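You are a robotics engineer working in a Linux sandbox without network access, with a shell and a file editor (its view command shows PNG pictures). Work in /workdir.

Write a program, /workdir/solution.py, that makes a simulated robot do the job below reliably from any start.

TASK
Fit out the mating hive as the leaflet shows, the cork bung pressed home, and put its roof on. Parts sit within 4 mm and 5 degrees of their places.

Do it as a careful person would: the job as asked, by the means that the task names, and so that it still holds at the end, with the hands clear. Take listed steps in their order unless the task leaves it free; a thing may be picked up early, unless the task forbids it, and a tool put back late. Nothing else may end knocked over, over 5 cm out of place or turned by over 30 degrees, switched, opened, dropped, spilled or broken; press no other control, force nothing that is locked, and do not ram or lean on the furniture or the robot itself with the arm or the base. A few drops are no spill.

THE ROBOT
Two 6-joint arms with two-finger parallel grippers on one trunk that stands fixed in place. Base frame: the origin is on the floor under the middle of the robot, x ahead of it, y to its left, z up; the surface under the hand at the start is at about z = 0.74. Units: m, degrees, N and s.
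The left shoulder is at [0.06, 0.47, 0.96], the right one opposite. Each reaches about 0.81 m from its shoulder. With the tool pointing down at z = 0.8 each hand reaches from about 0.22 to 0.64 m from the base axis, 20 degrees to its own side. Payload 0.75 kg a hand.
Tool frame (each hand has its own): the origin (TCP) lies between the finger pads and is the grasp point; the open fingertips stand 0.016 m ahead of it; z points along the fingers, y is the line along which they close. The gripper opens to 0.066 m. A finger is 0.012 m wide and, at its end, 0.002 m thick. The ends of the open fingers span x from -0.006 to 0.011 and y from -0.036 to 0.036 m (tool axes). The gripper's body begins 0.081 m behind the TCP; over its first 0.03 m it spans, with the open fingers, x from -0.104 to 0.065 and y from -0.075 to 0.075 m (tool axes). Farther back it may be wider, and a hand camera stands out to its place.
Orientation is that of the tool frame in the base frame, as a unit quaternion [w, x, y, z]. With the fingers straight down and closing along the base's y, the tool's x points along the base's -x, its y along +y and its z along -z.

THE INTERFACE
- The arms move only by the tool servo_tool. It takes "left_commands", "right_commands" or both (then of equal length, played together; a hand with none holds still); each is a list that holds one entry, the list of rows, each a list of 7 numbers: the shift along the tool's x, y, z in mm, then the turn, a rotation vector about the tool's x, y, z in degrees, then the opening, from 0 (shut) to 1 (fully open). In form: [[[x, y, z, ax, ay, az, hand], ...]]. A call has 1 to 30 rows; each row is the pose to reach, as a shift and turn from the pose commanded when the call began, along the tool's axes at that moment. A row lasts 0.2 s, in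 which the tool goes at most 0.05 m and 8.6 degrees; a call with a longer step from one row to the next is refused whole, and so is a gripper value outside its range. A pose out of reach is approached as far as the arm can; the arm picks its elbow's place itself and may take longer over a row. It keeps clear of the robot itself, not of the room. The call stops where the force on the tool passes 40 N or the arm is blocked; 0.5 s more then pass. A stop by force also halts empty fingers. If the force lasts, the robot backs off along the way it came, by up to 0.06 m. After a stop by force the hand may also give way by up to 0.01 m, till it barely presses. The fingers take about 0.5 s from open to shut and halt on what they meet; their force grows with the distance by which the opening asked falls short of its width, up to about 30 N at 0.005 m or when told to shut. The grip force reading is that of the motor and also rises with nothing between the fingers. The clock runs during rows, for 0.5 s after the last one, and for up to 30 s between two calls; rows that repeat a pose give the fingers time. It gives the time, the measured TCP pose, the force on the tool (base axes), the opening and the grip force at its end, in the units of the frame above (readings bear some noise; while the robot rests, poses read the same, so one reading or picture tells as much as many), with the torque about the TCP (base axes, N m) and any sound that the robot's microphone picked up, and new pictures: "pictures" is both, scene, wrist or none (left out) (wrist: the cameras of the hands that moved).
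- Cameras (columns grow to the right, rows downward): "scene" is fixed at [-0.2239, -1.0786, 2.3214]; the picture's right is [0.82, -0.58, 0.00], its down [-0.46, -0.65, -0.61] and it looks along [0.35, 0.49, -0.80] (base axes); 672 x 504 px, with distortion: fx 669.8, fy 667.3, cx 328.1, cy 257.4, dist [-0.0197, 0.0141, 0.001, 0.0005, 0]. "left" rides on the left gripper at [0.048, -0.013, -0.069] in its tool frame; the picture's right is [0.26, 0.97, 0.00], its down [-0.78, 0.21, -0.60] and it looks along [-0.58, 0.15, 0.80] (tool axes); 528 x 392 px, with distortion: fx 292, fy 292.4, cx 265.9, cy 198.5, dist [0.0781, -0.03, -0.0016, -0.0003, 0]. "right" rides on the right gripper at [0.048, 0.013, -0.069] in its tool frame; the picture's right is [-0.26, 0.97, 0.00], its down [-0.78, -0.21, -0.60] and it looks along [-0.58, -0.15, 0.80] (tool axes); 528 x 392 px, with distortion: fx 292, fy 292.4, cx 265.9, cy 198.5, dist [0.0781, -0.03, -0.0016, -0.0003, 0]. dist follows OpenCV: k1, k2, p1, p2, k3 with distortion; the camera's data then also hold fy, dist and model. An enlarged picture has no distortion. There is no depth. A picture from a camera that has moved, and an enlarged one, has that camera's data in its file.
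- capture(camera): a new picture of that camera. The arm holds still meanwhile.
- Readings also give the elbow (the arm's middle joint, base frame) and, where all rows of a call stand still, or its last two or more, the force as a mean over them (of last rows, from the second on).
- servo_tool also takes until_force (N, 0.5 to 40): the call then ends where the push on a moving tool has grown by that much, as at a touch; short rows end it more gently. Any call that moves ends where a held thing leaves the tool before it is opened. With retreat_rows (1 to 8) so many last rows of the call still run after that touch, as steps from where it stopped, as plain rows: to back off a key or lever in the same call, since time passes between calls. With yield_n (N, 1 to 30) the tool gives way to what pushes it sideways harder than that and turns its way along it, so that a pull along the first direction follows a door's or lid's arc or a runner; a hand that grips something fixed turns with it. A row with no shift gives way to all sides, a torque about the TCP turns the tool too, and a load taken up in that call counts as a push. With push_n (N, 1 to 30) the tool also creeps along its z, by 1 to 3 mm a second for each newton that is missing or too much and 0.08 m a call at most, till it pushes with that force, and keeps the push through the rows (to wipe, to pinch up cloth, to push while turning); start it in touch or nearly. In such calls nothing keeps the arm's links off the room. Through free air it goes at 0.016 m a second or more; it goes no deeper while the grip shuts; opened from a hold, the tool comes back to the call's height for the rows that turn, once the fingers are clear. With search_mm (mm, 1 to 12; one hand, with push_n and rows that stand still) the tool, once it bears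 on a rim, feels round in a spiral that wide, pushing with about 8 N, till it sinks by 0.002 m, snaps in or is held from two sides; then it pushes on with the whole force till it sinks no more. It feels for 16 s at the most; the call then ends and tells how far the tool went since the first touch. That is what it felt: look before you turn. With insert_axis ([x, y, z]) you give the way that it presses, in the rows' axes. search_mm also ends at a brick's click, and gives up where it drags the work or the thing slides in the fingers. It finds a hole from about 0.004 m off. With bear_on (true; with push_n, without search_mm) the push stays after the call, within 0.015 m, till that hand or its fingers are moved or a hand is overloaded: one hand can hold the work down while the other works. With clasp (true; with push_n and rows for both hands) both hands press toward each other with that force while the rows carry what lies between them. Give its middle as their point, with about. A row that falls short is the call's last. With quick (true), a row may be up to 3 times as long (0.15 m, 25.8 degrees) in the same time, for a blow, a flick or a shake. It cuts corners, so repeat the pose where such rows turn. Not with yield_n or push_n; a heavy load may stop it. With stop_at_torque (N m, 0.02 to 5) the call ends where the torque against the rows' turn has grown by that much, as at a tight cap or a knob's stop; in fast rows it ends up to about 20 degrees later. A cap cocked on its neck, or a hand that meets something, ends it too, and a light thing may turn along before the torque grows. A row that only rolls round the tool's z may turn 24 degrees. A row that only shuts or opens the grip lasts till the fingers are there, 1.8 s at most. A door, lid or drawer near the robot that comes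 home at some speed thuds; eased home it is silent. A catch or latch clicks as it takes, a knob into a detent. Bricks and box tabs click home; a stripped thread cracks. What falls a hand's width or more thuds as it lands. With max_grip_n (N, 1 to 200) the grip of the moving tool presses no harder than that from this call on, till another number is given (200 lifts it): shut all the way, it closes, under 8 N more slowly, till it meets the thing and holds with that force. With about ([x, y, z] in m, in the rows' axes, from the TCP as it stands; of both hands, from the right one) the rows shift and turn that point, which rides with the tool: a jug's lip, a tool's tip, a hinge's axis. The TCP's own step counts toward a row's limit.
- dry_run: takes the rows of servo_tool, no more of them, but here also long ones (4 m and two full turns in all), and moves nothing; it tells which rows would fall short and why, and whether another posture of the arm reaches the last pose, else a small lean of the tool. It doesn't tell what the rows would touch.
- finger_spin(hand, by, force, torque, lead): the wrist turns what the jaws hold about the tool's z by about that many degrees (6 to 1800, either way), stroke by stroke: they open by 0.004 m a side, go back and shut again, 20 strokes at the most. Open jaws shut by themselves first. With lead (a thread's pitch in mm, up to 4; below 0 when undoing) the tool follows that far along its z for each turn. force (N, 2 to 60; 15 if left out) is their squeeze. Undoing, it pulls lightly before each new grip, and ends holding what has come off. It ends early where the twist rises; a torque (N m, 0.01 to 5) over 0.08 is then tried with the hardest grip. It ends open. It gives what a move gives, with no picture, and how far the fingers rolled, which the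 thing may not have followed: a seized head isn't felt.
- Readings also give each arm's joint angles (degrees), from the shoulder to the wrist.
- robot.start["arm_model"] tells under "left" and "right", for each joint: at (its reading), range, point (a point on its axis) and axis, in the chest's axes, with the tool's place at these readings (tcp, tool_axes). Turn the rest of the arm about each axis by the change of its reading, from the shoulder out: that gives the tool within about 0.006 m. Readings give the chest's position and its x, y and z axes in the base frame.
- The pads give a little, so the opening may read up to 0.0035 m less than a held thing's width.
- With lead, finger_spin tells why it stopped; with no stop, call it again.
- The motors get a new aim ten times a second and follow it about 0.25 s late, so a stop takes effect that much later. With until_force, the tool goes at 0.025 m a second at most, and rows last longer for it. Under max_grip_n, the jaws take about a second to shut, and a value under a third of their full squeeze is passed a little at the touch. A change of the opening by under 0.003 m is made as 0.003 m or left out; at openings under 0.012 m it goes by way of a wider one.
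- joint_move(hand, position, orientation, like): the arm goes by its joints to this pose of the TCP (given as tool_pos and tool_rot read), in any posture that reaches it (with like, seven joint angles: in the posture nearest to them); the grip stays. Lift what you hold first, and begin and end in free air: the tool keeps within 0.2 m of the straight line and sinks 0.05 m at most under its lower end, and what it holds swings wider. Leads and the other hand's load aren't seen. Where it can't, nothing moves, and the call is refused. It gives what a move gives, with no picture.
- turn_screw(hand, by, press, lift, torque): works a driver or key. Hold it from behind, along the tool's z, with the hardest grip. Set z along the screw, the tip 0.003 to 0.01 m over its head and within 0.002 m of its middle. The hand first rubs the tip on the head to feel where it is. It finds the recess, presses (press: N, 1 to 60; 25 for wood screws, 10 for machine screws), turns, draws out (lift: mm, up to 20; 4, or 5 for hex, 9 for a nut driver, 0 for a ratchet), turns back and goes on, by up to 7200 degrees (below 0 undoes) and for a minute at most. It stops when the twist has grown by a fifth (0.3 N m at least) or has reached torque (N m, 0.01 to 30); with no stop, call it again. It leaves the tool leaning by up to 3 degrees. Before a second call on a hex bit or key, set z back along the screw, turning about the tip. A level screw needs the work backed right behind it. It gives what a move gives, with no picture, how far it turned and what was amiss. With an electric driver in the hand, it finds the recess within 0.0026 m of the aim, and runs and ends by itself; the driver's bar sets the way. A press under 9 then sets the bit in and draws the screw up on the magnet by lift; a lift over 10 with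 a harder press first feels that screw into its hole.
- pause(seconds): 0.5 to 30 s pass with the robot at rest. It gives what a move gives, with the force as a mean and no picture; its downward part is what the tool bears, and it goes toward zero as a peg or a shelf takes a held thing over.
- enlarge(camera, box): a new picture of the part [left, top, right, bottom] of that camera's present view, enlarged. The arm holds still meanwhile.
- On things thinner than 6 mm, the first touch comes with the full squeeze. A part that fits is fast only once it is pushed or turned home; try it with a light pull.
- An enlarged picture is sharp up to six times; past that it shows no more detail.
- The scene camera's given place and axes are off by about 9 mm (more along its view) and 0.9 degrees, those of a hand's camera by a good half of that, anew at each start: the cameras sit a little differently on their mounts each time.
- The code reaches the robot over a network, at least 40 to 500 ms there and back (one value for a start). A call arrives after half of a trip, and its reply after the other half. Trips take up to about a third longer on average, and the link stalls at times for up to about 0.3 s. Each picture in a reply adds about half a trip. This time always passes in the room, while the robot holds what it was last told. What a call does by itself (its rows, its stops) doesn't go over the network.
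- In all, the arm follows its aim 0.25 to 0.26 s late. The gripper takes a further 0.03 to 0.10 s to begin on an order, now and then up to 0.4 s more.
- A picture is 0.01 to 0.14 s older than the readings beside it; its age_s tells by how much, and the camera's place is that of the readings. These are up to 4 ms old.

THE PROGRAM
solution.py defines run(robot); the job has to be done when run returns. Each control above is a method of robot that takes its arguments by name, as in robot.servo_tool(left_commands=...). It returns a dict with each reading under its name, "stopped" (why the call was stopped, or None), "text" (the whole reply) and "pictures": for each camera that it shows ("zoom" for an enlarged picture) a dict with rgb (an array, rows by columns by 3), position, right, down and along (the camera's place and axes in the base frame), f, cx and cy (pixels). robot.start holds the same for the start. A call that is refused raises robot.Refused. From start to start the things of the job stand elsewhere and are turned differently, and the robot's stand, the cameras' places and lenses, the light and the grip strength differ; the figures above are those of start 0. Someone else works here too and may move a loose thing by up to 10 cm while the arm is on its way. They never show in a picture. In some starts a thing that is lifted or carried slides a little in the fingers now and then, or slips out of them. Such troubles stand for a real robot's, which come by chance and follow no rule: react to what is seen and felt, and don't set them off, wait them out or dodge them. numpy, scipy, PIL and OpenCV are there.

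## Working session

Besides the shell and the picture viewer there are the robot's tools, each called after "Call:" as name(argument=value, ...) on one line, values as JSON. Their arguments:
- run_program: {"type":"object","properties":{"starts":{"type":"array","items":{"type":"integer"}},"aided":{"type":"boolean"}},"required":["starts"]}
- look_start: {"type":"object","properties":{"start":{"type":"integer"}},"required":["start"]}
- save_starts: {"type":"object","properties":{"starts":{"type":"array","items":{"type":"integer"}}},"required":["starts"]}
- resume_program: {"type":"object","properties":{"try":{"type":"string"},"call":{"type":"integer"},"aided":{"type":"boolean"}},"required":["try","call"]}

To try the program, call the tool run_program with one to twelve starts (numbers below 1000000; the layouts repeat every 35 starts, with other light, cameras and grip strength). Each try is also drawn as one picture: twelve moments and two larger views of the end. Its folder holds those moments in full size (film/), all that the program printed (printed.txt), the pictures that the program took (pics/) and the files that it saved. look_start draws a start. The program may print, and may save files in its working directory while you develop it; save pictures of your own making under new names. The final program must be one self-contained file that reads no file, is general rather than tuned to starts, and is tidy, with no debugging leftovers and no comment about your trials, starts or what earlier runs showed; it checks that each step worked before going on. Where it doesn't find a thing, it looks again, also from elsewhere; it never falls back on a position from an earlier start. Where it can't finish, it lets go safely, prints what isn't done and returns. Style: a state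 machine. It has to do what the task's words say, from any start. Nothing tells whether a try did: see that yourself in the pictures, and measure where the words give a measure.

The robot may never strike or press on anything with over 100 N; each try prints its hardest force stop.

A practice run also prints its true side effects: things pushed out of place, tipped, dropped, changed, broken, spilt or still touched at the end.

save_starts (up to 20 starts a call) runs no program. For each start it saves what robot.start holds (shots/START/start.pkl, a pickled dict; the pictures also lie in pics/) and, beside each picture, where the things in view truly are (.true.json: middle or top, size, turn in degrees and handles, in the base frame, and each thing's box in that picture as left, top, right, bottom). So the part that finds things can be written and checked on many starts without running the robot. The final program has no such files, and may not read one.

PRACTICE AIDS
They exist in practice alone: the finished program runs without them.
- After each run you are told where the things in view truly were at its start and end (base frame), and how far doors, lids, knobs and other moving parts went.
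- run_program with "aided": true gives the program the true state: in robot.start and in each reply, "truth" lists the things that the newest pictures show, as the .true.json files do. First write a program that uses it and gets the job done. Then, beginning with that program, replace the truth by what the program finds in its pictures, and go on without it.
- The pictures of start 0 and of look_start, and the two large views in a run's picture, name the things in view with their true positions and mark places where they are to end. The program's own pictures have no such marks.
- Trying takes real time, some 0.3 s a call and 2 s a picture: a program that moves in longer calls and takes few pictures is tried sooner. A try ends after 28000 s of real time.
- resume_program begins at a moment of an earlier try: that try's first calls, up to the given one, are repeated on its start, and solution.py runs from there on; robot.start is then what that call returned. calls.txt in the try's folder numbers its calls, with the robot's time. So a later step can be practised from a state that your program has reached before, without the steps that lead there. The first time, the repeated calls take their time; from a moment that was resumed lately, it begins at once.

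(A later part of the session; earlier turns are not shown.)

```bash
cd /workdir && cat src/a_geometry.py src/b_parts.py
```

```text
"""Fit out the mating hive.

Every part is a small solid model that is found, and then followed, by matching its edges in the
pictures. One Kalman filter holds the poses of the parts together with the errors of the arms and
cameras. A state machine takes the leaflet's steps in order and looks at the result of each.
Lengths are in millimetres and angles in degrees, except in twists (exp6, log6), which use radians.
"""
from collections import namedtuple
from functools import lru_cache

import cv2
import numpy as np
from scipy.spatial import ConvexHull
from scipy.spatial.transform import Rotation

BENCH = 740.0
EYE4 = np.eye(4)
norm = np.linalg.norm


# ------------------------------------------------------------------------------------------ poses

def pose(position=(0, 0, 0), rotation=np.eye(3)):
    T = np.eye(4)
    T[:3, :3], T[:3, 3] = rotation, position
    return T


def shift(x=0.0, y=0.0, z=0.0):
    p = np.stack(np.broadcast_arrays(x, y, z), -1)
    T = np.tile(EYE4, p.shape[:-1] + (1, 1))
    T[..., :3, 3] = p
    return T


def turn(axis, angle):
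    a = np.radians(angle)
    i, j = {'x': (1, 2), 'y': (2, 0), 'z': (0, 1)}[axis]
    T = np.tile(EYE4, np.shape(a) + (1, 1))
    T[..., i, i] = T[..., j, j] = np.cos(a)
    T[..., j, i], T[..., i, j] = np.sin(a), -np.sin(a)
    return T


def inv(T):
    out = T.copy()
    out[..., :3, :3] = R = np.swapaxes(T[..., :3, :3], -1, -2)
    out[..., :3, 3:] = -R @ T[..., :3, 3:]
    return out


def apply(T, points):
    return np.asarray(points) @ np.swapaxes(T[..., :3, :3], -1, -2) + T[..., None, :3, 3]


def exp6(twist):
    return pose(twist[:3], Rotation.from_rotvec(twist[3:]).as_matrix())


def log6(T):
    return np.r_[T[:3, 3], Rotation.from_matrix(T[:3, :3]).as_rotvec()]


def adjoint(T):
    R = T[:3, :3]
    return np.block([[R, np.cross(T[:3, 3], R.T).T], [np.zeros((3, 3)), R]])


def apart(A, B):
    """Distance and angle between two poses."""
    twist = log6(inv(A) @ B)
    return norm(twist[:3]), np.degrees(norm(twist[3:]))


def between(A, B, shares):
    twist = log6(inv(A) @ B)
    return np.array([A @ exp6(twist * share) for share in shares])


def spread(length, angle):
    """Covariance of a twist from standard deviations (one for all axes, or one for each)."""
    return np.diag(np.r_[np.ones(3) * length, np.ones(3) * np.radians(angle)] ** 2)


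def grid(*axes):
    return [a.ravel() for a in np.meshgrid(*axes, indexing='ij')]


# ----------------------------------------------------------------------------------------- solids

def cuboid(x0, x1, y0, y1, z0, z1):
    return np.stack(grid((x0, x1), (y0, y1), (z0, z1)), 1).astype(float)


def circle(radius, z, x=0.0, y=0.0):
    a = np.arange(24) * np.pi / 12
    return np.c_[x + radius * np.cos(a), y + radius * np.sin(a), np.full(24, z)]


def lathe(*radii_and_heights):
    return np.vstack([circle(r, z) for r, z in radii_and_heights])


def prism(outline, axis, *levels):
    return np.vstack([np.insert(np.array(outline, float), axis, level, axis=1) for level in levels])


class Shape:
    """A union of convex solids, each given as (corners, paint), and closed marks as (points, normal).

    It keeps sample points along those edges that can show in a picture."""

    def __init__(self, solids, marks=(), gap=2.5):
        hulls = [ConvexHull(corners) for corners, _ in solids]
        planes = [np.unique(hull.equations.round(5), axis=0) for hull in hulls]
        self.solids, self.planes = solids, np.vstack(planes)
        self.first = np.cumsum([0] + [len(p) for p in planes[:-1]])
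        self.corners = np.vstack([corners for corners, _ in solids])
        self.low, self.high = self.corners.min(0), self.corners.max(0)
        self.middle, self.radius = (self.low + self.high) / 2, norm(self.high - self.low) / 2
        edges = []
        for k, hull in enumerate(hulls):
            normal = hull.equations[:, :3]
            for f, (triangle, neighbours) in enumerate(zip(hull.simplices, hull.neighbors)):
                edges += [(*hull.points[np.delete(triangle, m)].ravel(), *normal[f], *normal[g], k)
                          for m, g in enumerate(neighbours) if g > f and normal[f] @ normal[g] < 0.9999]
        for points, normal in marks:
            edges += [(*a, *b, *normal, *normal, -1) for a, b in zip(points, np.roll(points, 1, axis=0))]
        edges = np.array(edges)
        count = np.maximum(1, np.round(norm(edges[:, 3:6] - edges[:, :3], axis=1) / gap)).astype(int)
        share = np.concatenate([(np.arange(n) + 0.5) / n for n in count])
        edges, count = np.repeat(edges, count, axis=0), np.repeat(count, count)
        run, n1, n2, solid = edges[:, 3:6] - edges[:, :3], edges[:, 6:9], edges[:, 9:12], edges[:, 12].astype(int)
        points = edges[:, :3] + share[:, None] * run
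        paint = np.array([name for _, name in solids] + ['mark'])

        def neighbour(side):
            depth = self.depths(points + 0.15 * side)
            depth[solid >= 0, solid[solid >= 0]] = 1
            return depth.min(1) < 0, paint[depth.argmin(1)] == paint[solid]

        (covered, _), (in1, like1), (in2, like2) = neighbour(n1 + n2), neighbour(n1 - n2), neighbour(n2 - n1)
        seam = ~covered & (in1 & like1 | in2 & like2)
        keep = ((solid < 0) | ~(seam | in1 & in2)) & (paint[solid] != 'plain')
        self.points, self.n1, self.n2 = points[keep], n1[keep], n2[keep]
        self.tangents = (run / norm(run, axis=1, keepdims=True))[keep]
        self.lengths = (norm(run, axis=1) / count)[keep]
        self.rounded = (((n1 * n2).sum(1) > 0.94) & (solid >= 0))[keep]
        cell = min(14.0, self.radius / 4)
        self.probes = points[np.unique(np.round(points / cell), axis=0, return_index=True)[1]]

    def depths(self, points):
        return np.maximum.reduceat(points @ self.planes[:, :3].T + self.planes[:, 3], self.first, axis=1)

    def distance(self, points, limit):
        """A lower bound of the points' distances from the shape; good up to the limit."""
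        out = norm(np.maximum(np.maximum(self.low - points, points - self.high), 0), axis=-1)
        near = out < limit
        close = points[near]
        if len(close):
            inner = np.concatenate([self.depths(close[i:i + 4000]).min(1) for i in range(0, len(close), 4000)])
            out[near] = np.where(out[near] > 0, np.maximum(inner, out[near]), inner)
        return out

    def hides(self, points, eyes):
        """Whether the shape stands between each point and its eye."""
        ray = eyes - points
        length = norm(ray, axis=1, keepdims=True)
        ray = ray / length
        along = np.clip(((self.middle - points) * ray).sum(1, keepdims=True), 0, length)
        out = norm(points + along * ray - self.middle, axis=1) < self.radius
        if out.any():
            slope = ray[out] @ self.planes[:, :3].T
            slope[np.abs(slope) < 1e-9] = 1e-9
            cut = -(points[out] @ self.planes[:, :3].T + self.planes[:, 3] + 0.1) / slope
            enter = np.maximum.reduceat(np.where(slope < 0, cut, 0.3), self.first, axis=1)
            leave = np.minimum.reduceat(np.where(slope > 0, cut, length[out]), self.first, axis=1)
            out[out] = (np.maximum(enter, 0.3) < leave).any(1)
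        return out

    def showing(self, eye):
        """Indices of the edge samples that show from the eye."""
        front1, front2 = (((eye - self.points) * n).sum(1) > 0 for n in (self.n1, self.n2))
        index = np.flatnonzero(np.where(self.rounded, front1 ^ front2, front1 | front2))
        return index[~self.hides(self.points[index], eye)]


def hidden(points, eyes, bodies):
    """Whether any of the bodies, given as (shape, pose), stands between each point and its eye."""
    out = np.zeros(len(points), bool)
    for shape, T in bodies:
        back = inv(T)
        out |= shape.hides(apply(back, points), apply(back, eyes))
    return out


def clearance(points, radii, bodies, limit=30.0):
    """For each set of balls (the last axis but one) its least distance from the bodies, up to the limit."""
    out = np.full(points.shape[:-2], limit)
    flat = points.reshape(-1, 3)
    low, high, reach = flat.min(0), flat.max(0), limit + np.max(radii)
    for shape, T in bodies:
        middle = apply(T, shape.middle)[0]
        if norm(middle - np.clip(middle, low, high)) < shape.radius + reach:
            out = np.minimum(out, (shape.distance(apply(inv(T), points), limit + radii) - radii).min(-1))
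    return out


# ------------------------------------------------------------------------------------------ parts

UP, FRONT = (0, 0, 1), (0, -1, 0)
PINCH = shift(2.8, 0, 12)           # where the fingertips hold a thing, in the tool's frame
DOWN = turn('y', 180)               # the tool points down and closes along y
HALF_TURN, ROUND = turn('z', [0, 180]), turn('z', np.arange(0, 360, 15))
BAR_TOP = 122.8                     # of a frame that hangs in the box or in the stand
STAND_SLOTS = (-75, -25, 25, 75)

Grip = namedtuple('Grip', 'tool width cost')
Kind = namedtuple('Kind', 'shape symmetry grips rests gates', defaults=(EYE4[None], (), (EYE4,), ()))


def grips(point, heading, width, leans, cost=0.0, upright=0):
    """Tool poses that pinch a point across the heading, leaning about the line of closing."""
    return [Grip(shift(*point) @ turn('z', heading) @ turn('y', lean) @ DOWN @ flip @ inv(PINCH), width,
                 cost + ((lean - upright) / 30) ** 2) for lean in leans for flip in HALF_TURN]


def notched_rails(notches, end, foot):
    """The two rails, in the box and in the stand, whose notches take the frames' bars."""
    cuts = [-end] + [x + side * 8.9 for x in notches for side in (-1, 1)] + [end]
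    solids = []
    for side in (-1, 1):
        solids.append((cuboid(-end, end, side * 57.5, side * 65.6, foot, 111.6), 'wood'))
        for a, b in zip(cuts[::2], cuts[1::2]):
            tooth = [(a, 111.6), (b, 111.6), (b, 122), (b - 2.6 * (b < end), 124.5), (a + 2.6 * (a > -end), 124.5), (a, 122)]
            solids.append((prism(tooth, 1, side * 57.5, side * 65.6), 'wood'))
    return solids


def box_shape():
    solids = notched_rails((-79, -45, -11, 23), 104.2, 12) + [
        (cuboid(-108, 108, -99.5, 69.5, 0, 12), 'green'), (cuboid(35, 39, -57.5, 57.5, 70, 91.3), 'wood'),
        (cuboid(39, 96, -57.5, 57.5, 70, 75.3), 'wood')]
    for s in (-1, 1):
        solids += [(cuboid(-108, 108, s * 65.6, s * 69.5, 12, 130.5), 'green'),
                   (cuboid(s * 104.2, s * 108, -65.6, 65.6, 12, 130.5), 'green'),
                   (cuboid(s * 96, s * 104.2, -57.5, 57.5, 12, 124.5), 'wood'),
                   (cuboid(-45 + s * 25.8, -45 + s * 31, -77, -69.5, 12, 70), 'rail'),
                   (cuboid(-45 + s * 20, -45 + s * 25.8, -77, -73.5, 12, 62), 'rail')]
        guide = [(23 + s * 2.4, 12), (23 + s * 7.4, 12), (23 + s * 7.4, 108), (23 + s * 2.4, 101)]
        solids += [(prism(guide, 1, side * 52.1, side * 57.5), 'wood') for side in (-1, 1)]
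    label = prism([(22.5, 46), (68.5, 46), (68.5, 92), (22.5, 92)], 1, -69.5)
    return Shape(solids, [(label, FRONT)], 4)


def stand_shape():
    solids = notched_rails(STAND_SLOTS, 100, 94.3) + [(cuboid(-100, 100, -69.3, 69.3, 0, 7.7), 'wood')]
    for s in (-1, 1):
        solids.append((cuboid(-100, 100, s * 65.6, s * 69.5, 94.3, 124.5), 'wood'))
        solids += [(cuboid(end * 85.2, end * 100, s * 58.2, s * 69.3, 7.7, 94.3), 'wood') for end in (-1, 1)]
    return Shape(solids, gap=4)


def feeder_shape():
    a = np.radians(np.arange(0, 91, 18))
    corner = np.c_[23.3 + 3.7 * np.cos(a), 52.3 + 3.7 * np.sin(a)]
    solids = [(cuboid(-24.1, 24.1, -53.1, 53.1, 0, 3), 'white'), (cuboid(-24.1, 24.1, -1.9, 1.9, 3, 44), 'white')]
    for s in (-1, 1):
        end = np.vstack([corner[1:], corner[1:] * (-1, 1)]) * (1, s)
        solids += [(cuboid(s * 24.1, s * 27, -53.4, 53.4, 2, 44), 'white'), (prism(end, 2, 2, 44), 'white')]
    return Shape(solids)


def frame_shape():
    solids = [(cuboid(-7.9, 7.9, -64.3, 64.3, -11.2, 0), 'wood'), (cuboid(-5.6, 5.6, -48.7, 48.7, -100.3, -94.9), 'wood'),
              (cuboid(-1, 1, -43.3, 43.3, -94.9, -11.2), 'wax')]
    return Shape(solids + [(cuboid(-5.6, 5.6, s * 43.3, s * 48.7, -94.9, -11.2), 'wood') for s in (-1, 1)])


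def catalogue():
    leans = (-45, -35, -24, -12, 0, 12, 24, 35, 45)
    one_way = (0, 12, 24, 35, 45, 55)
    bar = [grip for y in (0, -25, 25) for grip in grips((0, y, -5), 90, 15.8, leans, abs(y) / 40)]
    wall = [grip for s in (-1, 1) for u in (-1, 1) for grip in
            grips((66 * u, 63.5 * s, 116), 0, 12, leans) + grips((102 * s, 32 * u, 116), 90, 12, leans)]
    plate = [(-22, 0), (22, 0), (24.9, 3), (24.9, 84), (-24.9, 84), (-24.9, 3)]
    return {
        'box': Kind(box_shape(), grips=wall),
        'stand': Kind(stand_shape()),
        'block': Kind(Shape([(cuboid(-40, 40, -50, 50, 0, 4.5), 'wood'), (cuboid(-40, 40, 0, 50, 4.5, 35), 'wood'),
                             (cuboid(-40, 40, -42, -32.6, 4.5, 35), 'wood'), (cuboid(-40, 40, -27.4, -18, 4.5, 35), 'wood')],
                            [(circle(8.4, 35, 0, 25), UP)])),
        'feeder': Kind(feeder_shape(), HALF_TURN,
                       grips((0, 0, 35), 0, 3.8, leans) + grips((0, 0, 33), 90, 54, leans, 0.5), gates=(49.3,)),
        'float': Kind(Shape([(lathe((21, 0), (22, 1), (22, 7), (21, 8)), 'wood'), (lathe((7, 8), (7, 34), (5, 36)), 'wood')]),
                      ROUND, grips((0, 0, 26), 0, 14, one_way), gates=(41,)),
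        'excluder': Kind(Shape([(cuboid(-7.9, 7.9, -64.3, 64.3, -11.2, 0), 'red'), (cuboid(-1.5, 1.5, -56, 56, -109, -11.2), 'steel')]),
                         HALF_TURN, bar, gates=(111, 94, 19)),
        'frame': Kind(frame_shape(), HALF_TURN, bar, gates=(108, 19)),
        'slide': Kind(Shape([(prism(plate, 1, -2.6, 0), 'yellow'), (cuboid(-7.7, 7.7, -25, -2.6, 67, 83), 'yellow')], gap=2),
                      grips=grips((0, -15, 75), 90, 15.6, (-65, -55, -45, -35, -24, -12, -4), upright=-20)
                      + grips((0, -3, 66), 90, 49.8, (25, 35, 45, 55), 0.5, 35),
                      rests=(turn('x', 71.5), turn('x', -90)), gates=(58,)),
        'crown board': Kind(Shape([(cuboid(-103, 103, -64.5, 64.5, 0, 6), 'wood'), (cuboid(-7.3, 7.3, -20.8, 20.8, 6, 23.5), 'red')],
                                  [(circle(11.6, 6, 67.5), UP), (circle(7.6, 6, -62), UP)]),
                            grips=grips((0, 0, 15), 90, 14.6, leans) + grips((0, 0, 15), 0, 42, leans, 0.6), gates=(6,)),
        'cork': Kind(Shape([(lathe((10.5, 0), (11.5, 6)), 'plain'), (lathe((15, 6), (15, 20), (13, 22)), 'cork')], gap=2),
                     ROUND, grips((0, 0, 14.5), 0, 30, one_way), gates=(6,)),
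        'cage': Kind(Shape([(lathe((6.8, 0), (6.8, 50)), 'tube'), (lathe((10.9, 50), (10.9, 65), (8.9, 67)), 'cap')], gap=2),
                     ROUND, grips((0, 0, 58.5), 0, 21.8, one_way), rests=(EYE4, turn('x', 85.3)), gates=(50,)),
        'roof': Kind(Shape([(cuboid(-120.5, 120.5, -81.8, 81.8, 37, 41.5), 'zinc'), (cuboid(-118, 118, -78, 78, 0, 37), 'green'),
                            (cuboid(-28.8, 28.8, -6.9, 6.9, 41.5, 62), 'red')], gap=4), HALF_TURN,
                     grips((0, 0, 52), 0, 13.8, leans) + grips((0, 0, 52), 90, 57.6, leans, 1.0), gates=(16,)),
    }


# The leaflet's steps: each part with its place in the box (feeder at +x, entrance at -y).
STEPS = [('feeder', shift(67.5, 0, 75.3)), ('float', shift(67.5, -27.6, 78.3)), ('float', shift(67.5, 27.6, 78.3)),
         ('excluder', shift(23, 0, BAR_TOP)), ('frame', shift(-11, 0, BAR_TOP)), ('frame', shift(-45, 0, BAR_TOP)),
         ('frame', shift(-79, 0, BAR_TOP)), ('slide', shift(-45, -70.2, 12)), ('crown board', shift(0, 0, 124.5)),
         ('cork', shift(67.5, 0, 124.5)), ('cage', shift(-62, 0, 80.5)), ('roof', shift(0, 0, 115))]
```

```bash
cd /workdir && cat src/c_vision.py src/d_belief.py
```

```text
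# ----------------------------------------------------------------------------------------- vision

Match = namedtuple('Match', 'pose score length information pull')
Outline = namedtuple('Outline', 'pixels normals lengths scale jacobian')


class View:
    """One picture, free of distortion. Poses given to it are in its camera's frame."""

    def __init__(self, rgb, focal, centre):
        self.rgb, self.focal, self.centre = rgb, focal, np.array(centre)
        self.size = np.array(rgb.shape[1::-1])
        log = np.log(cv2.GaussianBlur(rgb.astype(np.float32), (0, 0), 0.8) + 25)
        self.tones = np.dstack([log.mean(2), 1.2 * (log[..., 0] - log[..., 1]), 0.8 * (log[..., 1] - log[..., 2])])
        soft = cv2.GaussianBlur(self.tones, (0, 0), 0.8)
        self.slopes = cv2.Sobel(soft, -1, 1, 0) / 8, cv2.Sobel(soft, -1, 0, 1) / 8
        self.faint = 0.004 + 1.5 * float(np.median(norm(np.dstack(self.slopes), axis=2)))
        self._half = self._bins = None

    @classmethod
    def of(cls, picture):
        rgb, f, cx, cy = picture['rgb'], picture['f'], picture['cx'], picture['cy']
        if 'dist' in picture:
            lens, ideal = (np.array([[f, 0, cx], [0, fy, cy], [0, 0, 1]]) for fy in (picture['fy'], f))
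            maps = cv2.initUndistortRectifyMap(lens, np.array(picture['dist'], float), None, ideal, rgb.shape[1::-1], cv2.CV_32FC1)
            rgb = cv2.remap(rgb, *maps, cv2.INTER_CUBIC, borderMode=cv2.BORDER_REPLICATE)
        return cls(rgb, f, (cx, cy))

    def half(self):
        if self._half is None:
            w, h = self.size // 2
            small = cv2.resize(self.rgb[:2 * h, :2 * w].astype(np.float32), (w, h), interpolation=cv2.INTER_AREA)
            self._half = View(small, self.focal / 2, (self.centre - 0.5) / 2)
        return self._half

    def pixels(self, points):
        return self.centre + self.focal * points[..., :2] / np.maximum(points[..., 2:], 1)

    def shows(self, points, border=3):
        uv = self.pixels(points)
        return (points[..., 2] > 20) & (uv > border).all(-1) & (uv < self.size - 1 - border).all(-1)

    @staticmethod
    def read(image, uv):
        uv = uv.astype(np.float32)
        return cv2.remap(image, uv[..., 0], uv[..., 1], cv2.INTER_LINEAR, borderMode=cv2.BORDER_REPLICATE)

    def edginess(self, across, along):
        """Near 1 on a clear edge of the wanted direction, about 0 on texture, below 0 on one that crosses it."""
        across, along = norm(across, axis=-1), norm(along, axis=-1)
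        return (across - along) / (np.hypot(across, along) + self.faint)

    def bins(self):
        if self._bins is None:
            gx, gy = self.slopes
            turns = [(float(np.cos(a)), float(np.sin(a))) for a in np.arange(8) * np.pi / 8]
            self._bins = [cv2.GaussianBlur(self.edginess(c * gx + s * gy, c * gy - s * gx), (0, 0), 0.6) for c, s in turns]
        return self._bins

    def samples(self, shape, M, bodies):
        index = shape.showing(inv(M)[:3, 3])
        points = apply(M, shape.points[index])
        inside = self.shows(points)
        return index[inside][~hidden(points[inside], np.zeros(3), bodies)]

    def outline(self, shape, M, index):
        """The samples in the picture, and how far each moves across its edge for a twist of the shape."""
        points, run = apply(M, shape.points[index]), shape.tangents[index] @ M[:3, :3].T
        depth = np.maximum(points[:, 2:], 1)
        flat = run[:, :2] - points[:, :2] * run[:, 2:] / depth
        stretch, scale = norm(flat, axis=1) + 1e-9, self.focal / depth[:, 0]
        normals = np.c_[-flat[:, 1], flat[:, 0]] / stretch[:, None]
        push = np.c_[normals, -(normals * points[:, :2] / depth).sum(1)] @ M[:3, :3] * scale[:, None]
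        return Outline(self.pixels(points), normals, stretch * scale * shape.lengths[index], scale,
                       np.c_[push, np.cross(shape.points[index], push)])

    def nearest_edges(self, line, width):
        """For each sample, the offset along its normal of the likeliest edge, and how clear that is."""
        steps = np.arange(-int(2 * width) - 3, int(2 * width) + 4)
        across = line.pixels[:, None] + steps[:, None] * line.normals[:, None]
        along = (line.normals[:, ::-1] * (1, -1))[:, None]
        profile = sum(self.read(self.tones, across + k * along) for k in (-1.5, 0, 1.5)) / 3
        slope = norm(profile[:, 2:] - profile[:, :-2], axis=2) / 2
        mid = slope[:, 1:-1]
        clear = ((mid >= slope[:, 2:]) & (mid > slope[:, :-2])) * mid / (mid + 2 * self.faint)
        best, row = (clear * np.exp(-0.5 * (steps[2:-2] / width) ** 2)).argmax(1), np.arange(len(mid))
        a, b, c = (slope[row, best + k] for k in range(3))
        return steps[best + 2] + np.clip(0.5 * (a - c) / (a - 2 * b + c - 1e-9), -0.5, 0.5), clear[row, best]

    def score(self, line):
        slack = np.maximum(0.5, 0.25 * line.scale)[:, None, None] * np.array([-1, 0, 1])[:, None]
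        gx, gy = (self.read(g, line.pixels[:, None] + slack * line.normals[:, None]) for g in self.slopes)
        c, s = line.normals.T[..., None, None]
        return float(np.average(self.edginess(c * gx + s * gy, c * gy - s * gx).max(1), weights=line.lengths))

    def refine(self, shape, M, expected, covariance, bodies, widths):
        """Pull the shape onto the picture's edges, held back by what is known of its pose."""
        prior = np.linalg.inv(covariance)
        for k, width in enumerate(widths):
            if k % 3 == 0:
                index = self.samples(shape, M, bodies)
                if len(index) < 10:
                    return None
            line = self.outline(shape, M, index)
            width = max(width, 0.45 * np.median(line.scale))
            offset, clear = self.nearest_edges(line, width)
            trust = clear * line.lengths / np.maximum(12, 10 * line.scale) / (0.1 + (0.15 * line.scale) ** 2)
            J, drift, step = line.jacobian, log6(inv(expected) @ M), np.zeros(6)
            for _ in range(4):
                weight = trust / (1 + (2 * (offset - J @ step) / width) ** 2) ** 2
                information, pull = J.T @ (J * weight[:, None]), J.T @ (weight * offset)
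                step = np.linalg.solve(information + prior, pull - prior @ drift)
            M = M @ exp6(step)
        line = self.outline(shape, M, index)
        return Match(M, self.score(line), float((line.lengths / line.scale).sum()), information, pull + information @ drift)

    def sweep(self, line, reach):
        """The outline's mean edginess for every shift of up to reach pixels."""
        size = 2 * reach + 1
        every = slice(None, None, 1 + len(line.pixels) // 240)
        direction = np.round(np.arctan2(line.normals[every, 1], line.normals[every, 0]) * 8 / np.pi).astype(int) % 8
        corner = np.round(line.pixels[every]).astype(int)
        padded = [cv2.copyMakeBorder(b, reach, reach, reach, reach, cv2.BORDER_CONSTANT) for b in self.bins()]
        total = np.zeros((size, size), np.float32)
        for k, (u, v), length in zip(direction, corner, line.lengths[every].tolist()):
            total += length * padded[k][v:v + size, u:u + size]
        return total / line.lengths[every].sum()

    def match(self, shape, M, covariance, bodies):
        """The best match of a shape that is expected at M with this covariance, or None."""
        index = self.samples(shape, M, bodies)
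        if len(index) < 10:
            return None
        middle = shape.points[index].mean(0)
        x, y, z = apply(M, middle)[0]
        lens = self.focal / z * np.array([[1, 0, -x / z], [0, 1, -y / z]]) @ M[:3, :3]
        lens = np.c_[lens, np.cross(middle, lens)]
        blur = lens @ covariance @ lens.T + np.eye(2)
        reach, starts, view = 3 * np.sqrt(np.linalg.eigvalsh(blur)[1]), [M], self
        if reach > 5:
            while reach * view.focal > 25 * self.focal and shape.radius * view.focal > 60 * z:
                view = view.half()
            zoom = view.focal / self.focal
            n = int(min(reach * zoom, 120)) + 1
            line = view.outline(shape, M, index[view.shows(apply(M, shape.points[index]), 0)])
            moves = np.stack(grid(*[np.arange(-n, n + 1)] * 2)[::-1], 1) / zoom
            costs = moves @ np.linalg.inv(blur)
            merit = view.sweep(line, n) - 0.008 * (costs * moves).sum(1).reshape(2 * n + 1, -1)
            starts = [M @ exp6(covariance @ lens.T @ costs[k]) for k in peaks(merit, 3)]
        J = self.outline(shape, M, index).jacobian
        rest = covariance - covariance @ lens.T @ np.linalg.solve(blur, lens @ covariance)
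        width = np.clip(np.sqrt(((J @ rest) * J).sum(1).mean()) + 2 * self.focal / view.focal, 2.5, 9)
        found = [self.refine(shape, start, M, covariance, bodies, np.geomspace(width, 1.5, 6)) for start in starts]
        return max(filter(None, found), key=lambda m: m.score - 0.004 * surprise(M, m.pose, covariance), default=None)


def peaks(image, count):
    """Flat indices of the highest local maxima."""
    image = image.astype(np.float32)
    tops = np.flatnonzero(image >= cv2.dilate(image, np.ones((5, 5), np.uint8)))
    return tops[np.argsort(-image.ravel()[tops])[:count]]


def surprise(expected, found, covariance):
    twist = log6(inv(expected) @ found)
    return twist @ np.linalg.solve(covariance, twist)


# ----------------------------------------------------------------------------------------- belief

class Belief:
    """A Kalman filter over small corrections to a tree of poses."""
    SIZE = 200

    def __init__(self):
        self.covariance, self.nodes = np.zeros((self.SIZE, self.SIZE)), []

    def enrol(self, node, covariance):
        start = self.nodes[-1].slot.stop if self.nodes else 0
        node.belief, node.slot = self, slice(start, start + len(covariance))
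        self.covariance[node.slot, node.slot] = covariance
        self.nodes.append(node)

    def correct(self, J, information, pull, noise):
        """Take in a measurement of J @ state, given in information form, with further noise."""
        P = self.covariance
        gain = P @ J.T @ np.linalg.inv(np.eye(6) + information @ (J @ P @ J.T + noise))
        step = gain @ pull
        P -= gain @ information @ J @ P
        P[:] = (P + P.T) / 2
        for node in self.nodes:
            node.nudge(step[node.slot])


class Node:
    """A pose relative to a parent node, or to the base frame."""

    def __init__(self, belief, parent, local, covariance):
        self.parent, self.local = parent, local
        belief.enrol(self, covariance)

    @property
    def pose(self):
        return self.parent.pose @ self.local if self.parent else self.local

    def sensitivity(self):
        return np.eye(6)

    def nudge(self, step):
        self.local = self.local @ exp6(step)

    def jacobian(self):
        J = adjoint(inv(self.local)) @ self.parent.jacobian() if self.parent else np.zeros((6, Belief.SIZE))
        J[:, self.slot] += self.sensitivity()
        return J

    def seen_from(self, other):
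        """This pose in the other node's frame, with its Jacobian."""
        if other is None:
            return self.pose, self.jacobian()
        M = inv(other.pose) @ self.pose
        return M, self.jacobian() - adjoint(inv(M)) @ other.jacobian()

    def doubt(self, other):
        J = self.seen_from(other)[1]
        return J @ self.belief.covariance @ J.T

    def loosen(self, covariance, keep=1.0):
        P = self.belief.covariance
        P[self.slot] *= keep
        P[:, self.slot] *= keep
        P[self.slot, self.slot] += covariance

    def put(self, parent, local, covariance):
        self.parent, self.local = parent, local
        self.loosen(covariance, keep=0)

    def attach(self, parent):
        """From now on ride with another parent."""
        self.local, J = self.seen_from(parent)
        self.parent, F = parent, np.eye(Belief.SIZE)
        F[self.slot] = J
        self.belief.covariance = F @ self.belief.covariance @ F.T

    def rides_on(self, other):
        return self is other or self.parent is not None and self.parent.rides_on(other)


def level_spread(T, length, angle):
    """Like spread, for deviations along and about the base frame's axes of a thing at T."""
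    back = adjoint(pose(rotation=T[:3, :3].T))
    return back @ spread(length, angle) @ back.T


class Thing(Node):
    def __init__(self, belief, name, kind):
        super().__init__(belief, None, EYE4, np.zeros((6, 6)))
        self.name, self.kind, self.shape, self.known = name, kind, kind.shape, False

    def unsettle(self, length, angle):
        self.loosen(level_spread(self.pose, length, angle))
```

```bash
cd /workdir && cat src/e_arm.py
```

```text
# ------------------------------------------------------------------------------------------- arms

UPPER, BEND, FORE, HAND = 305.8, 11.22, 300.0, 200.0
OPEN = 66.0
LOWEST, HIGHEST = np.array([-100, -60, 31, -125, 18, -168]), np.array([100, 66, 150, 125, 120, 168])


def joint_frames(q):
    """The frames of the six joints, after each has turned, and the tool's, from the shoulder."""
    frames = [turn('z', q[..., 0])]
    for link, axis, angle in ((0, 'y', q[..., 1] + BEND), (UPPER, 'y', q[..., 2] - BEND), (FORE, 'z', q[..., 3]),
                              (0, 'y', q[..., 4]), (0, 'z', q[..., 5])):
        frames.append(frames[-1] @ shift(z=link) @ turn(axis, angle))
    return frames + [frames[-1] @ shift(z=HAND)]


def joint_angles(T):
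    """Joint angles, elbow up, for a tool pose from the shoulder; the arm is straight where it falls short."""
    wrist = T[..., :3, 3] - HAND * T[..., :3, 2]
    far = norm(wrist, axis=-1)
    bend = np.arccos(np.clip((far ** 2 - UPPER ** 2 - FORE ** 2) / (2 * UPPER * FORE), -1, 1))
    lift = np.arccos(wrist[..., 2] / far) - np.arctan2(FORE * np.sin(bend), UPPER + FORE * np.cos(bend))
    swing, lift, bend = np.degrees([np.arctan2(wrist[..., 1], wrist[..., 0]), lift, bend])
    M = inv(turn('z', swing) @ turn('y', lift + bend)) @ T
    hand = np.degrees([np.arctan2(M[..., 1, 2], M[..., 0, 2]), np.arccos(np.clip(M[..., 2, 2], -1, 1)),
                       np.arctan2(M[..., 2, 1], -M[..., 2, 0])])
    return np.stack([swing, lift - BEND, bend + BEND, *hand], -1)


def weight_on_joints(frames):
    """Roughly the share of its greatest gravity torque that each joint bears."""
    elbow, wrist, hand = frames[2][..., :3, 3], frames[3][..., :3, 3], (frames[6] @ shift(-15, 0, -90))[..., :3, 3]
    centres = [hand * 0, (elbow + wrist + hand) / 3, (wrist + hand) / 2, hand, hand, hand]
    arms = [np.cross(centre - frame[..., :3, 3], (0, 0, -1)) for centre, frame in zip(centres, frames)]
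    return np.stack([(arm * frame[..., :3, axis]).sum(-1) / most for arm, frame, axis, most in
                     zip(arms, frames, (2, 1, 1, 2, 1, 2), (1, 500, 350, 110, 110, 110))], -1)


def strain(q):
    """A cost that grows near the ends of the joints' ranges, and is infinite beyond them."""
    room = np.minimum(q - LOWEST, HIGHEST - q)
    cost = (np.maximum(0, 1 - room / (20, 10, 14, 40, 15, 15)) ** 2).sum(-1) * 2
    return np.where((room > 0).all(-1), cost, np.inf)


def finger_section(z):
    """Extent along x, and along y beyond the pinched face, of a finger at this z of the tool."""
    levels = (-82, -53, -44, -36, 16)
    return [np.interp(z, levels, v) for v in ((-23, -25, -23.5, -21.1, -2.4), (22, 29, 26, 18.1, 8),
                                              (9, 6.6, 5.7, 4.9, -0.5), (28, 26, 25, 24, 0.5))]


def finger_solids(side, half_opening, fat=0.0):
    def section(z):
        x0, x1, y0, y1 = finger_section(z)
        return cuboid(x0 - fat, x1 + fat, side * (half_opening + y0 - fat), side * (half_opening + y1 + fat), z, z + fat)
    return [(np.vstack([section(16), section(-36)]), 'finger'),
            (np.vstack([section(z) for z in (-36, -44, -53, -82)]), 'plain')]


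@lru_cache(maxsize=None)
def finger_balls(opening):
    """Points all over both fingers."""
    points = []
    for z in (16, 13, 10, 7, 3, -1, -6, -11, -17, -23, -29, -36, -44, -53, -65):
        x0, x1, y0, y1 = finger_section(z)
        points += [(x, side * (opening / 2 + y), z) for x in np.linspace(x0, x1, 3 if z > -15 else 4) for y in (y0, y1) for side in (-1, 1)]
    return np.array(points)


class Joints(Node):
    """The pose that the motors' readings give, corrected for each joint's offset and its give under weight."""

    def __init__(self, belief, parent, readings):
        self.parent, self.readings, self.errors = parent, readings, np.zeros(12)
        belief.enrol(self, np.diag(np.r_[1.5, 1.5, 1.5, 1.5, 1.5, 1.5, 0, 0.8, 0.8, 0.8, 0.8, 0.4] ** 2))
        self.nudge(0)

    def error(self, q):
        return self.errors[:6] + self.errors[6:] * weight_on_joints(joint_frames(q))

    def nudge(self, step):
        self.errors += step
        self.local = joint_frames(self.readings + self.error(self.readings))[-1]

    def sensitivity(self):
        frames = joint_frames(self.readings + self.error(self.readings))
        J = np.radians([adjoint(inv(frames[-1]) @ frame)[:, 3 + axis] for frame, axis in zip(frames, (2, 1, 1, 2, 1, 2))]).T
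        return np.c_[J, J * weight_on_joints(frames)]


class Stopped(Exception):
    """The robot cut a move short."""


class Arm:
    """One arm. It aims past each joint's friction, and learns how far from every free move."""
    SWAY = spread(0.5, 0.15)

    def __init__(self, robot, belief, side):
        self.robot, self.side, self.sign = robot, side, 1 if side == 'left' else -1
        model = robot.start['arm_model'][side]
        self.shoulder = shift(*1000 * (np.array(robot.start['chest position']) + model['point'][1]))
        tool = self.tool_reading(robot.start)
        self.base = Node(belief, None, self.shoulder, spread(5, 0.5))
        self.joints = Joints(belief, self.base, joint_angles(inv(self.shoulder) @ tool))
        self.flange = Node(belief, self.joints, EYE4, spread(0.8, 0.3))
        self.tool = Node(belief, self.flange, EYE4, self.SWAY)
        self.mount = inv(tool) @ camera_reading(robot.start['pictures'][side])
        self.camera = Node(belief, self.tool, self.mount, spread(3.5, 0.4))
        self.opening, self.jaws, self.held = 1000 * robot.start[side + '_opening'], OPEN, None
        self.wider, self.play_doubt = np.zeros(6), np.tile(np.diag([0.5, 0.02]), (6, 1, 1))
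        self.aim = self.q + self.play(self.q)[0]
        self.fingers = [Shape(finger_solids(side, 0, 0.7), gap=50) for side in (-1, 1)]
        y = -13 * self.sign
        self.palm = Shape([(cuboid(*size), 'hand') for size in (
            (-20, 20, -73, 73, -101, -72), (-30, 30, -30, 30, -215, -100), (-106, -20, -24, 24, -133, -90),
            (20, 66, y - 9, y + 9, -88, -66))], gap=50)
        self.link = Shape([(cuboid(-28, 28, -35, 35, -30, FORE), 'link')], gap=100)
        self.palm_balls = np.array([(0, v, -87, 24) for v in range(-56, 57, 28)] + [(0, 0, z, 38) for z in range(-125, -210, -25)]
                                   + [(-82, v, -111, 32) for v in (-8, 8)] + [(-45, 0, -115, 22), (55, y, -77, 16), (32, y, -80, 12)], float)

    # -- where the arm is, and where it would be

    @property
    def q(self):
        return self.joints.readings

    def tool_reading(self, reply):
        w, x, y, z = reply[self.side + '_tool_rot']
        return pose(1000 * np.array(reply[self.side + '_tool_pos']), Rotation.from_quat([x, y, z, w]).as_matrix())

    def read(self, tool):
        q = joint_angles(inv(self.shoulder) @ tool)
        keep = np.exp(-norm(q - self.q) / 40)
        self.tool.local = exp6(keep * log6(self.tool.local))
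        self.tool.loosen((1 - keep ** 2) * self.SWAY, keep)
        self.joints.readings = q
        self.joints.nudge(0)

    def frames(self, q):
        """Upper arm, forearm and tool as they truly stand at these readings."""
        frames = joint_frames(q + self.joints.error(q))
        return self.base.local @ frames[1], self.base.local @ frames[2], self.base.local @ frames[6] @ self.flange.local @ self.tool.local

    def solve(self, T):
        """The readings at which the tool truly is at T."""
        q = joint_angles(inv(self.base.local) @ T @ inv(self.flange.local @ self.tool.local))
        return q - self.joints.error(q - self.joints.errors[:6])

    def bodies(self, q=None, opening=None, fingers_only=False):
        upper, fore, tool = self.frames(self.q if q is None else q)
        half = (self.opening if opening is None else opening) / 2
        fingers = [(shape, tool @ shift(y=side * half)) for shape, side in zip(self.fingers, (-1, 1))]
        return fingers if fingers_only else fingers + [(self.palm, tool), (self.link, upper), (self.link, fore)]

    def balls(self, q, opening, slack=5.0):
        """Centres and radii of balls that cover the arm; all but the fingers are made larger by the slack."""
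        upper, fore, tool = self.frames(q)
        tips, along = finger_balls(round(opening)), shift(z=np.arange(0, FORE, 50))[:, :3, 3]
        centres = np.concatenate([apply(tool, np.vstack([tips, self.palm_balls[:, :3]])), apply(fore, along), apply(upper, along[2:])], -2)
        return centres, np.r_[np.zeros(len(tips)), self.palm_balls[:, 3] + slack, np.full(2 * len(along) - 2, 42 + slack)]

    # -- moving

    def play(self, q):
        """Middle and half width of the band of (aim - reading) within which each joint sticks."""
        lean = np.sin(np.radians(q[1] + BEND)) - 0.5
        return (np.array([0, -1.38 - 1.2 * lean, -0.46, 0, 0.1, 0]),
                np.array([0.19, 1.19 + 0.62 * lean, 0.47, 0.14, 0.24, 0.13]) + self.wider)

    def learn(self, miss, way, travel):
        """Correct the notions of the aim and of the play from how far the driven joints missed."""
        for j in range(6):
            P, h = self.play_doubt[j], np.array([1.0, -way[j]])
            P += np.diag([0.002 + (0.004 * travel) ** 2, 0.0002])
            if way[j]:
                gain = P @ h / (h @ P @ h + 0.015 + min(0.06, (0.01 * travel) ** 2))
                self.aim[j] += gain[0] * miss[j]
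                self.wider[j] = np.clip(self.wider[j] + gain[1] * miss[j], -0.12, 0.4)
                P -= np.outer(gain, h @ P)

    def distrust_aim(self):
        self.play_doubt[:, 0, 0] += 0.5

    def send(self, aims, jaws, **options):
        """Play the aims as rows, in as few calls as they fit."""
        poses = joint_frames(np.vstack([self.aim, aims]))[-1]
        first = 0
        while first < len(aims):
            twists = np.array([log6(inv(poses[first]) @ T) for T in poses[first + 1:first + 31]])
            count = int(np.cumprod(norm(twists[:, 3:], axis=1) < 2.9).sum())
            rows = np.c_[twists[:count, :3], np.degrees(twists[:count, 3:]), np.clip(jaws[first:first + count] / OPEN, 0, 1)]
            reply = self.robot.servo_tool(**{self.side + '_commands': [rows.tolist()]}, **options)
            first += count
            self.aim, self.jaws = np.array(aims[first - 1]), jaws[first - 1]
            self.read(self.tool_reading(reply))
            self.opening = 1000 * reply[self.side + '_opening']
            if reply['stopped']:
                self.aim = self.q + self.play(self.q)[0]
                self.distrust_aim()
                raise Stopped(reply['stopped'])

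    def drive(self, path, jaws=None, free=True, hold=1):
        """Lead the readings through the path, one row for each of its points."""
        start = q = self.q
        aim, aims, way = self.aim, [], np.zeros(6)
        for goal in path:
            middle, half = self.play(goal)
            step = np.sign(goal - q) * (np.abs(goal - q) > 0.06)
            if not aims:
                aim = np.where(step != 0, q + middle + step * half, aim)
                aims.append(aim)
            aim = np.where(step != 0, goal + middle + step * half, aim)
            q, way = np.where(step != 0, goal, q), np.where(step != 0, step, way)
            aims.append(aim)
        aims = subdivided(np.vstack([self.aim, aims, [aim] * hold]), 46, 8)
        self.send(aims, np.full(len(aims), self.jaws if jaws is None else jaws))
        if free:
            self.learn(self.q - q, way, norm(q - start))

    def swing(self, waypoints, jaws=None):
        """Go through joint-space waypoints, starting and ending gently."""
        fine = subdivided(np.vstack([self.q, waypoints]), 4, 1)
        fine = np.vstack([self.q, fine])
        effort = np.r_[0, np.cumsum(row_shares(fine, *((26, 6) if self.held else (36, 7.2))))]
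        count = int(effort[-1] + 2.5)
        speed = np.minimum(1, np.minimum(np.arange(count) + 0.8, np.arange(count)[::-1] + 0.4) / 2)
        marks = effort[-1] * np.cumsum(speed) / speed.sum()
        self.drive(np.stack([np.interp(marks, effort, angle) for angle in fine.T], 1), jaws)

    def glide(self, T, step=12.0, **options):
        """Take the tool along a straight line to T, at about step a row."""
        length, angle = apart(self.tool.pose, T)
        count = int(max(length / step, angle / 4) + 1.5)
        shares = np.linspace(0, 1, count + 1)[1:]
        path = self.solve(between(self.tool.pose, T, shares + 0.15 * np.sin(np.pi * shares) * shares))
        if (path[:, 2] < BEND + 8).any():
            raise Stopped('out of reach')
        self.drive(path, **options)

    def settle(self, T, point=(0, 0, 0), tolerance=0.6, tries=5):
        """Nudge the tool until a point that rides with it is where the pose T would have it."""
        for _ in range(tries):
            miss = (apply(self.tool.pose, point) - apply(T, point))[0]
            if norm(miss * (1, 1, 0.5)) < tolerance and apart(self.tool.pose, T)[1] < 0.5:
                return
            self.glide(T)

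    def set_jaws(self, opening, rows=3):
        self.send(np.tile(self.aim, (rows, 1)), np.full(rows, float(opening)))


def row_shares(path, length, angle):
    """How many rows of this length or angle each step of a joint-space path needs."""
    tools = joint_frames(path)[-1]
    steps = inv(tools[:-1]) @ tools[1:]
    turned = np.degrees(np.arccos(np.clip((np.trace(steps, axis1=1, axis2=2) - 2) / 2, -1, 1)))
    return np.max([norm(steps[:, :3, 3], axis=1) / length, turned / angle, np.abs(np.diff(path, axis=0)).max(1) / (1.3 * angle)], 0)


def subdivided(path, length, angle):
    """The path, less its first point, with steps no larger than this length and angle at the tool."""
    return np.vstack([np.linspace(a, b, int(n) + 2)[1:] for a, b, n in zip(path, path[1:], row_shares(path, length, angle))])


def camera_reading(picture):
    axes = np.c_[picture['right'], picture['down'], picture['along']]
    return pose(1000 * np.array(picture['position']), Rotation.from_matrix(axes).as_matrix())
```

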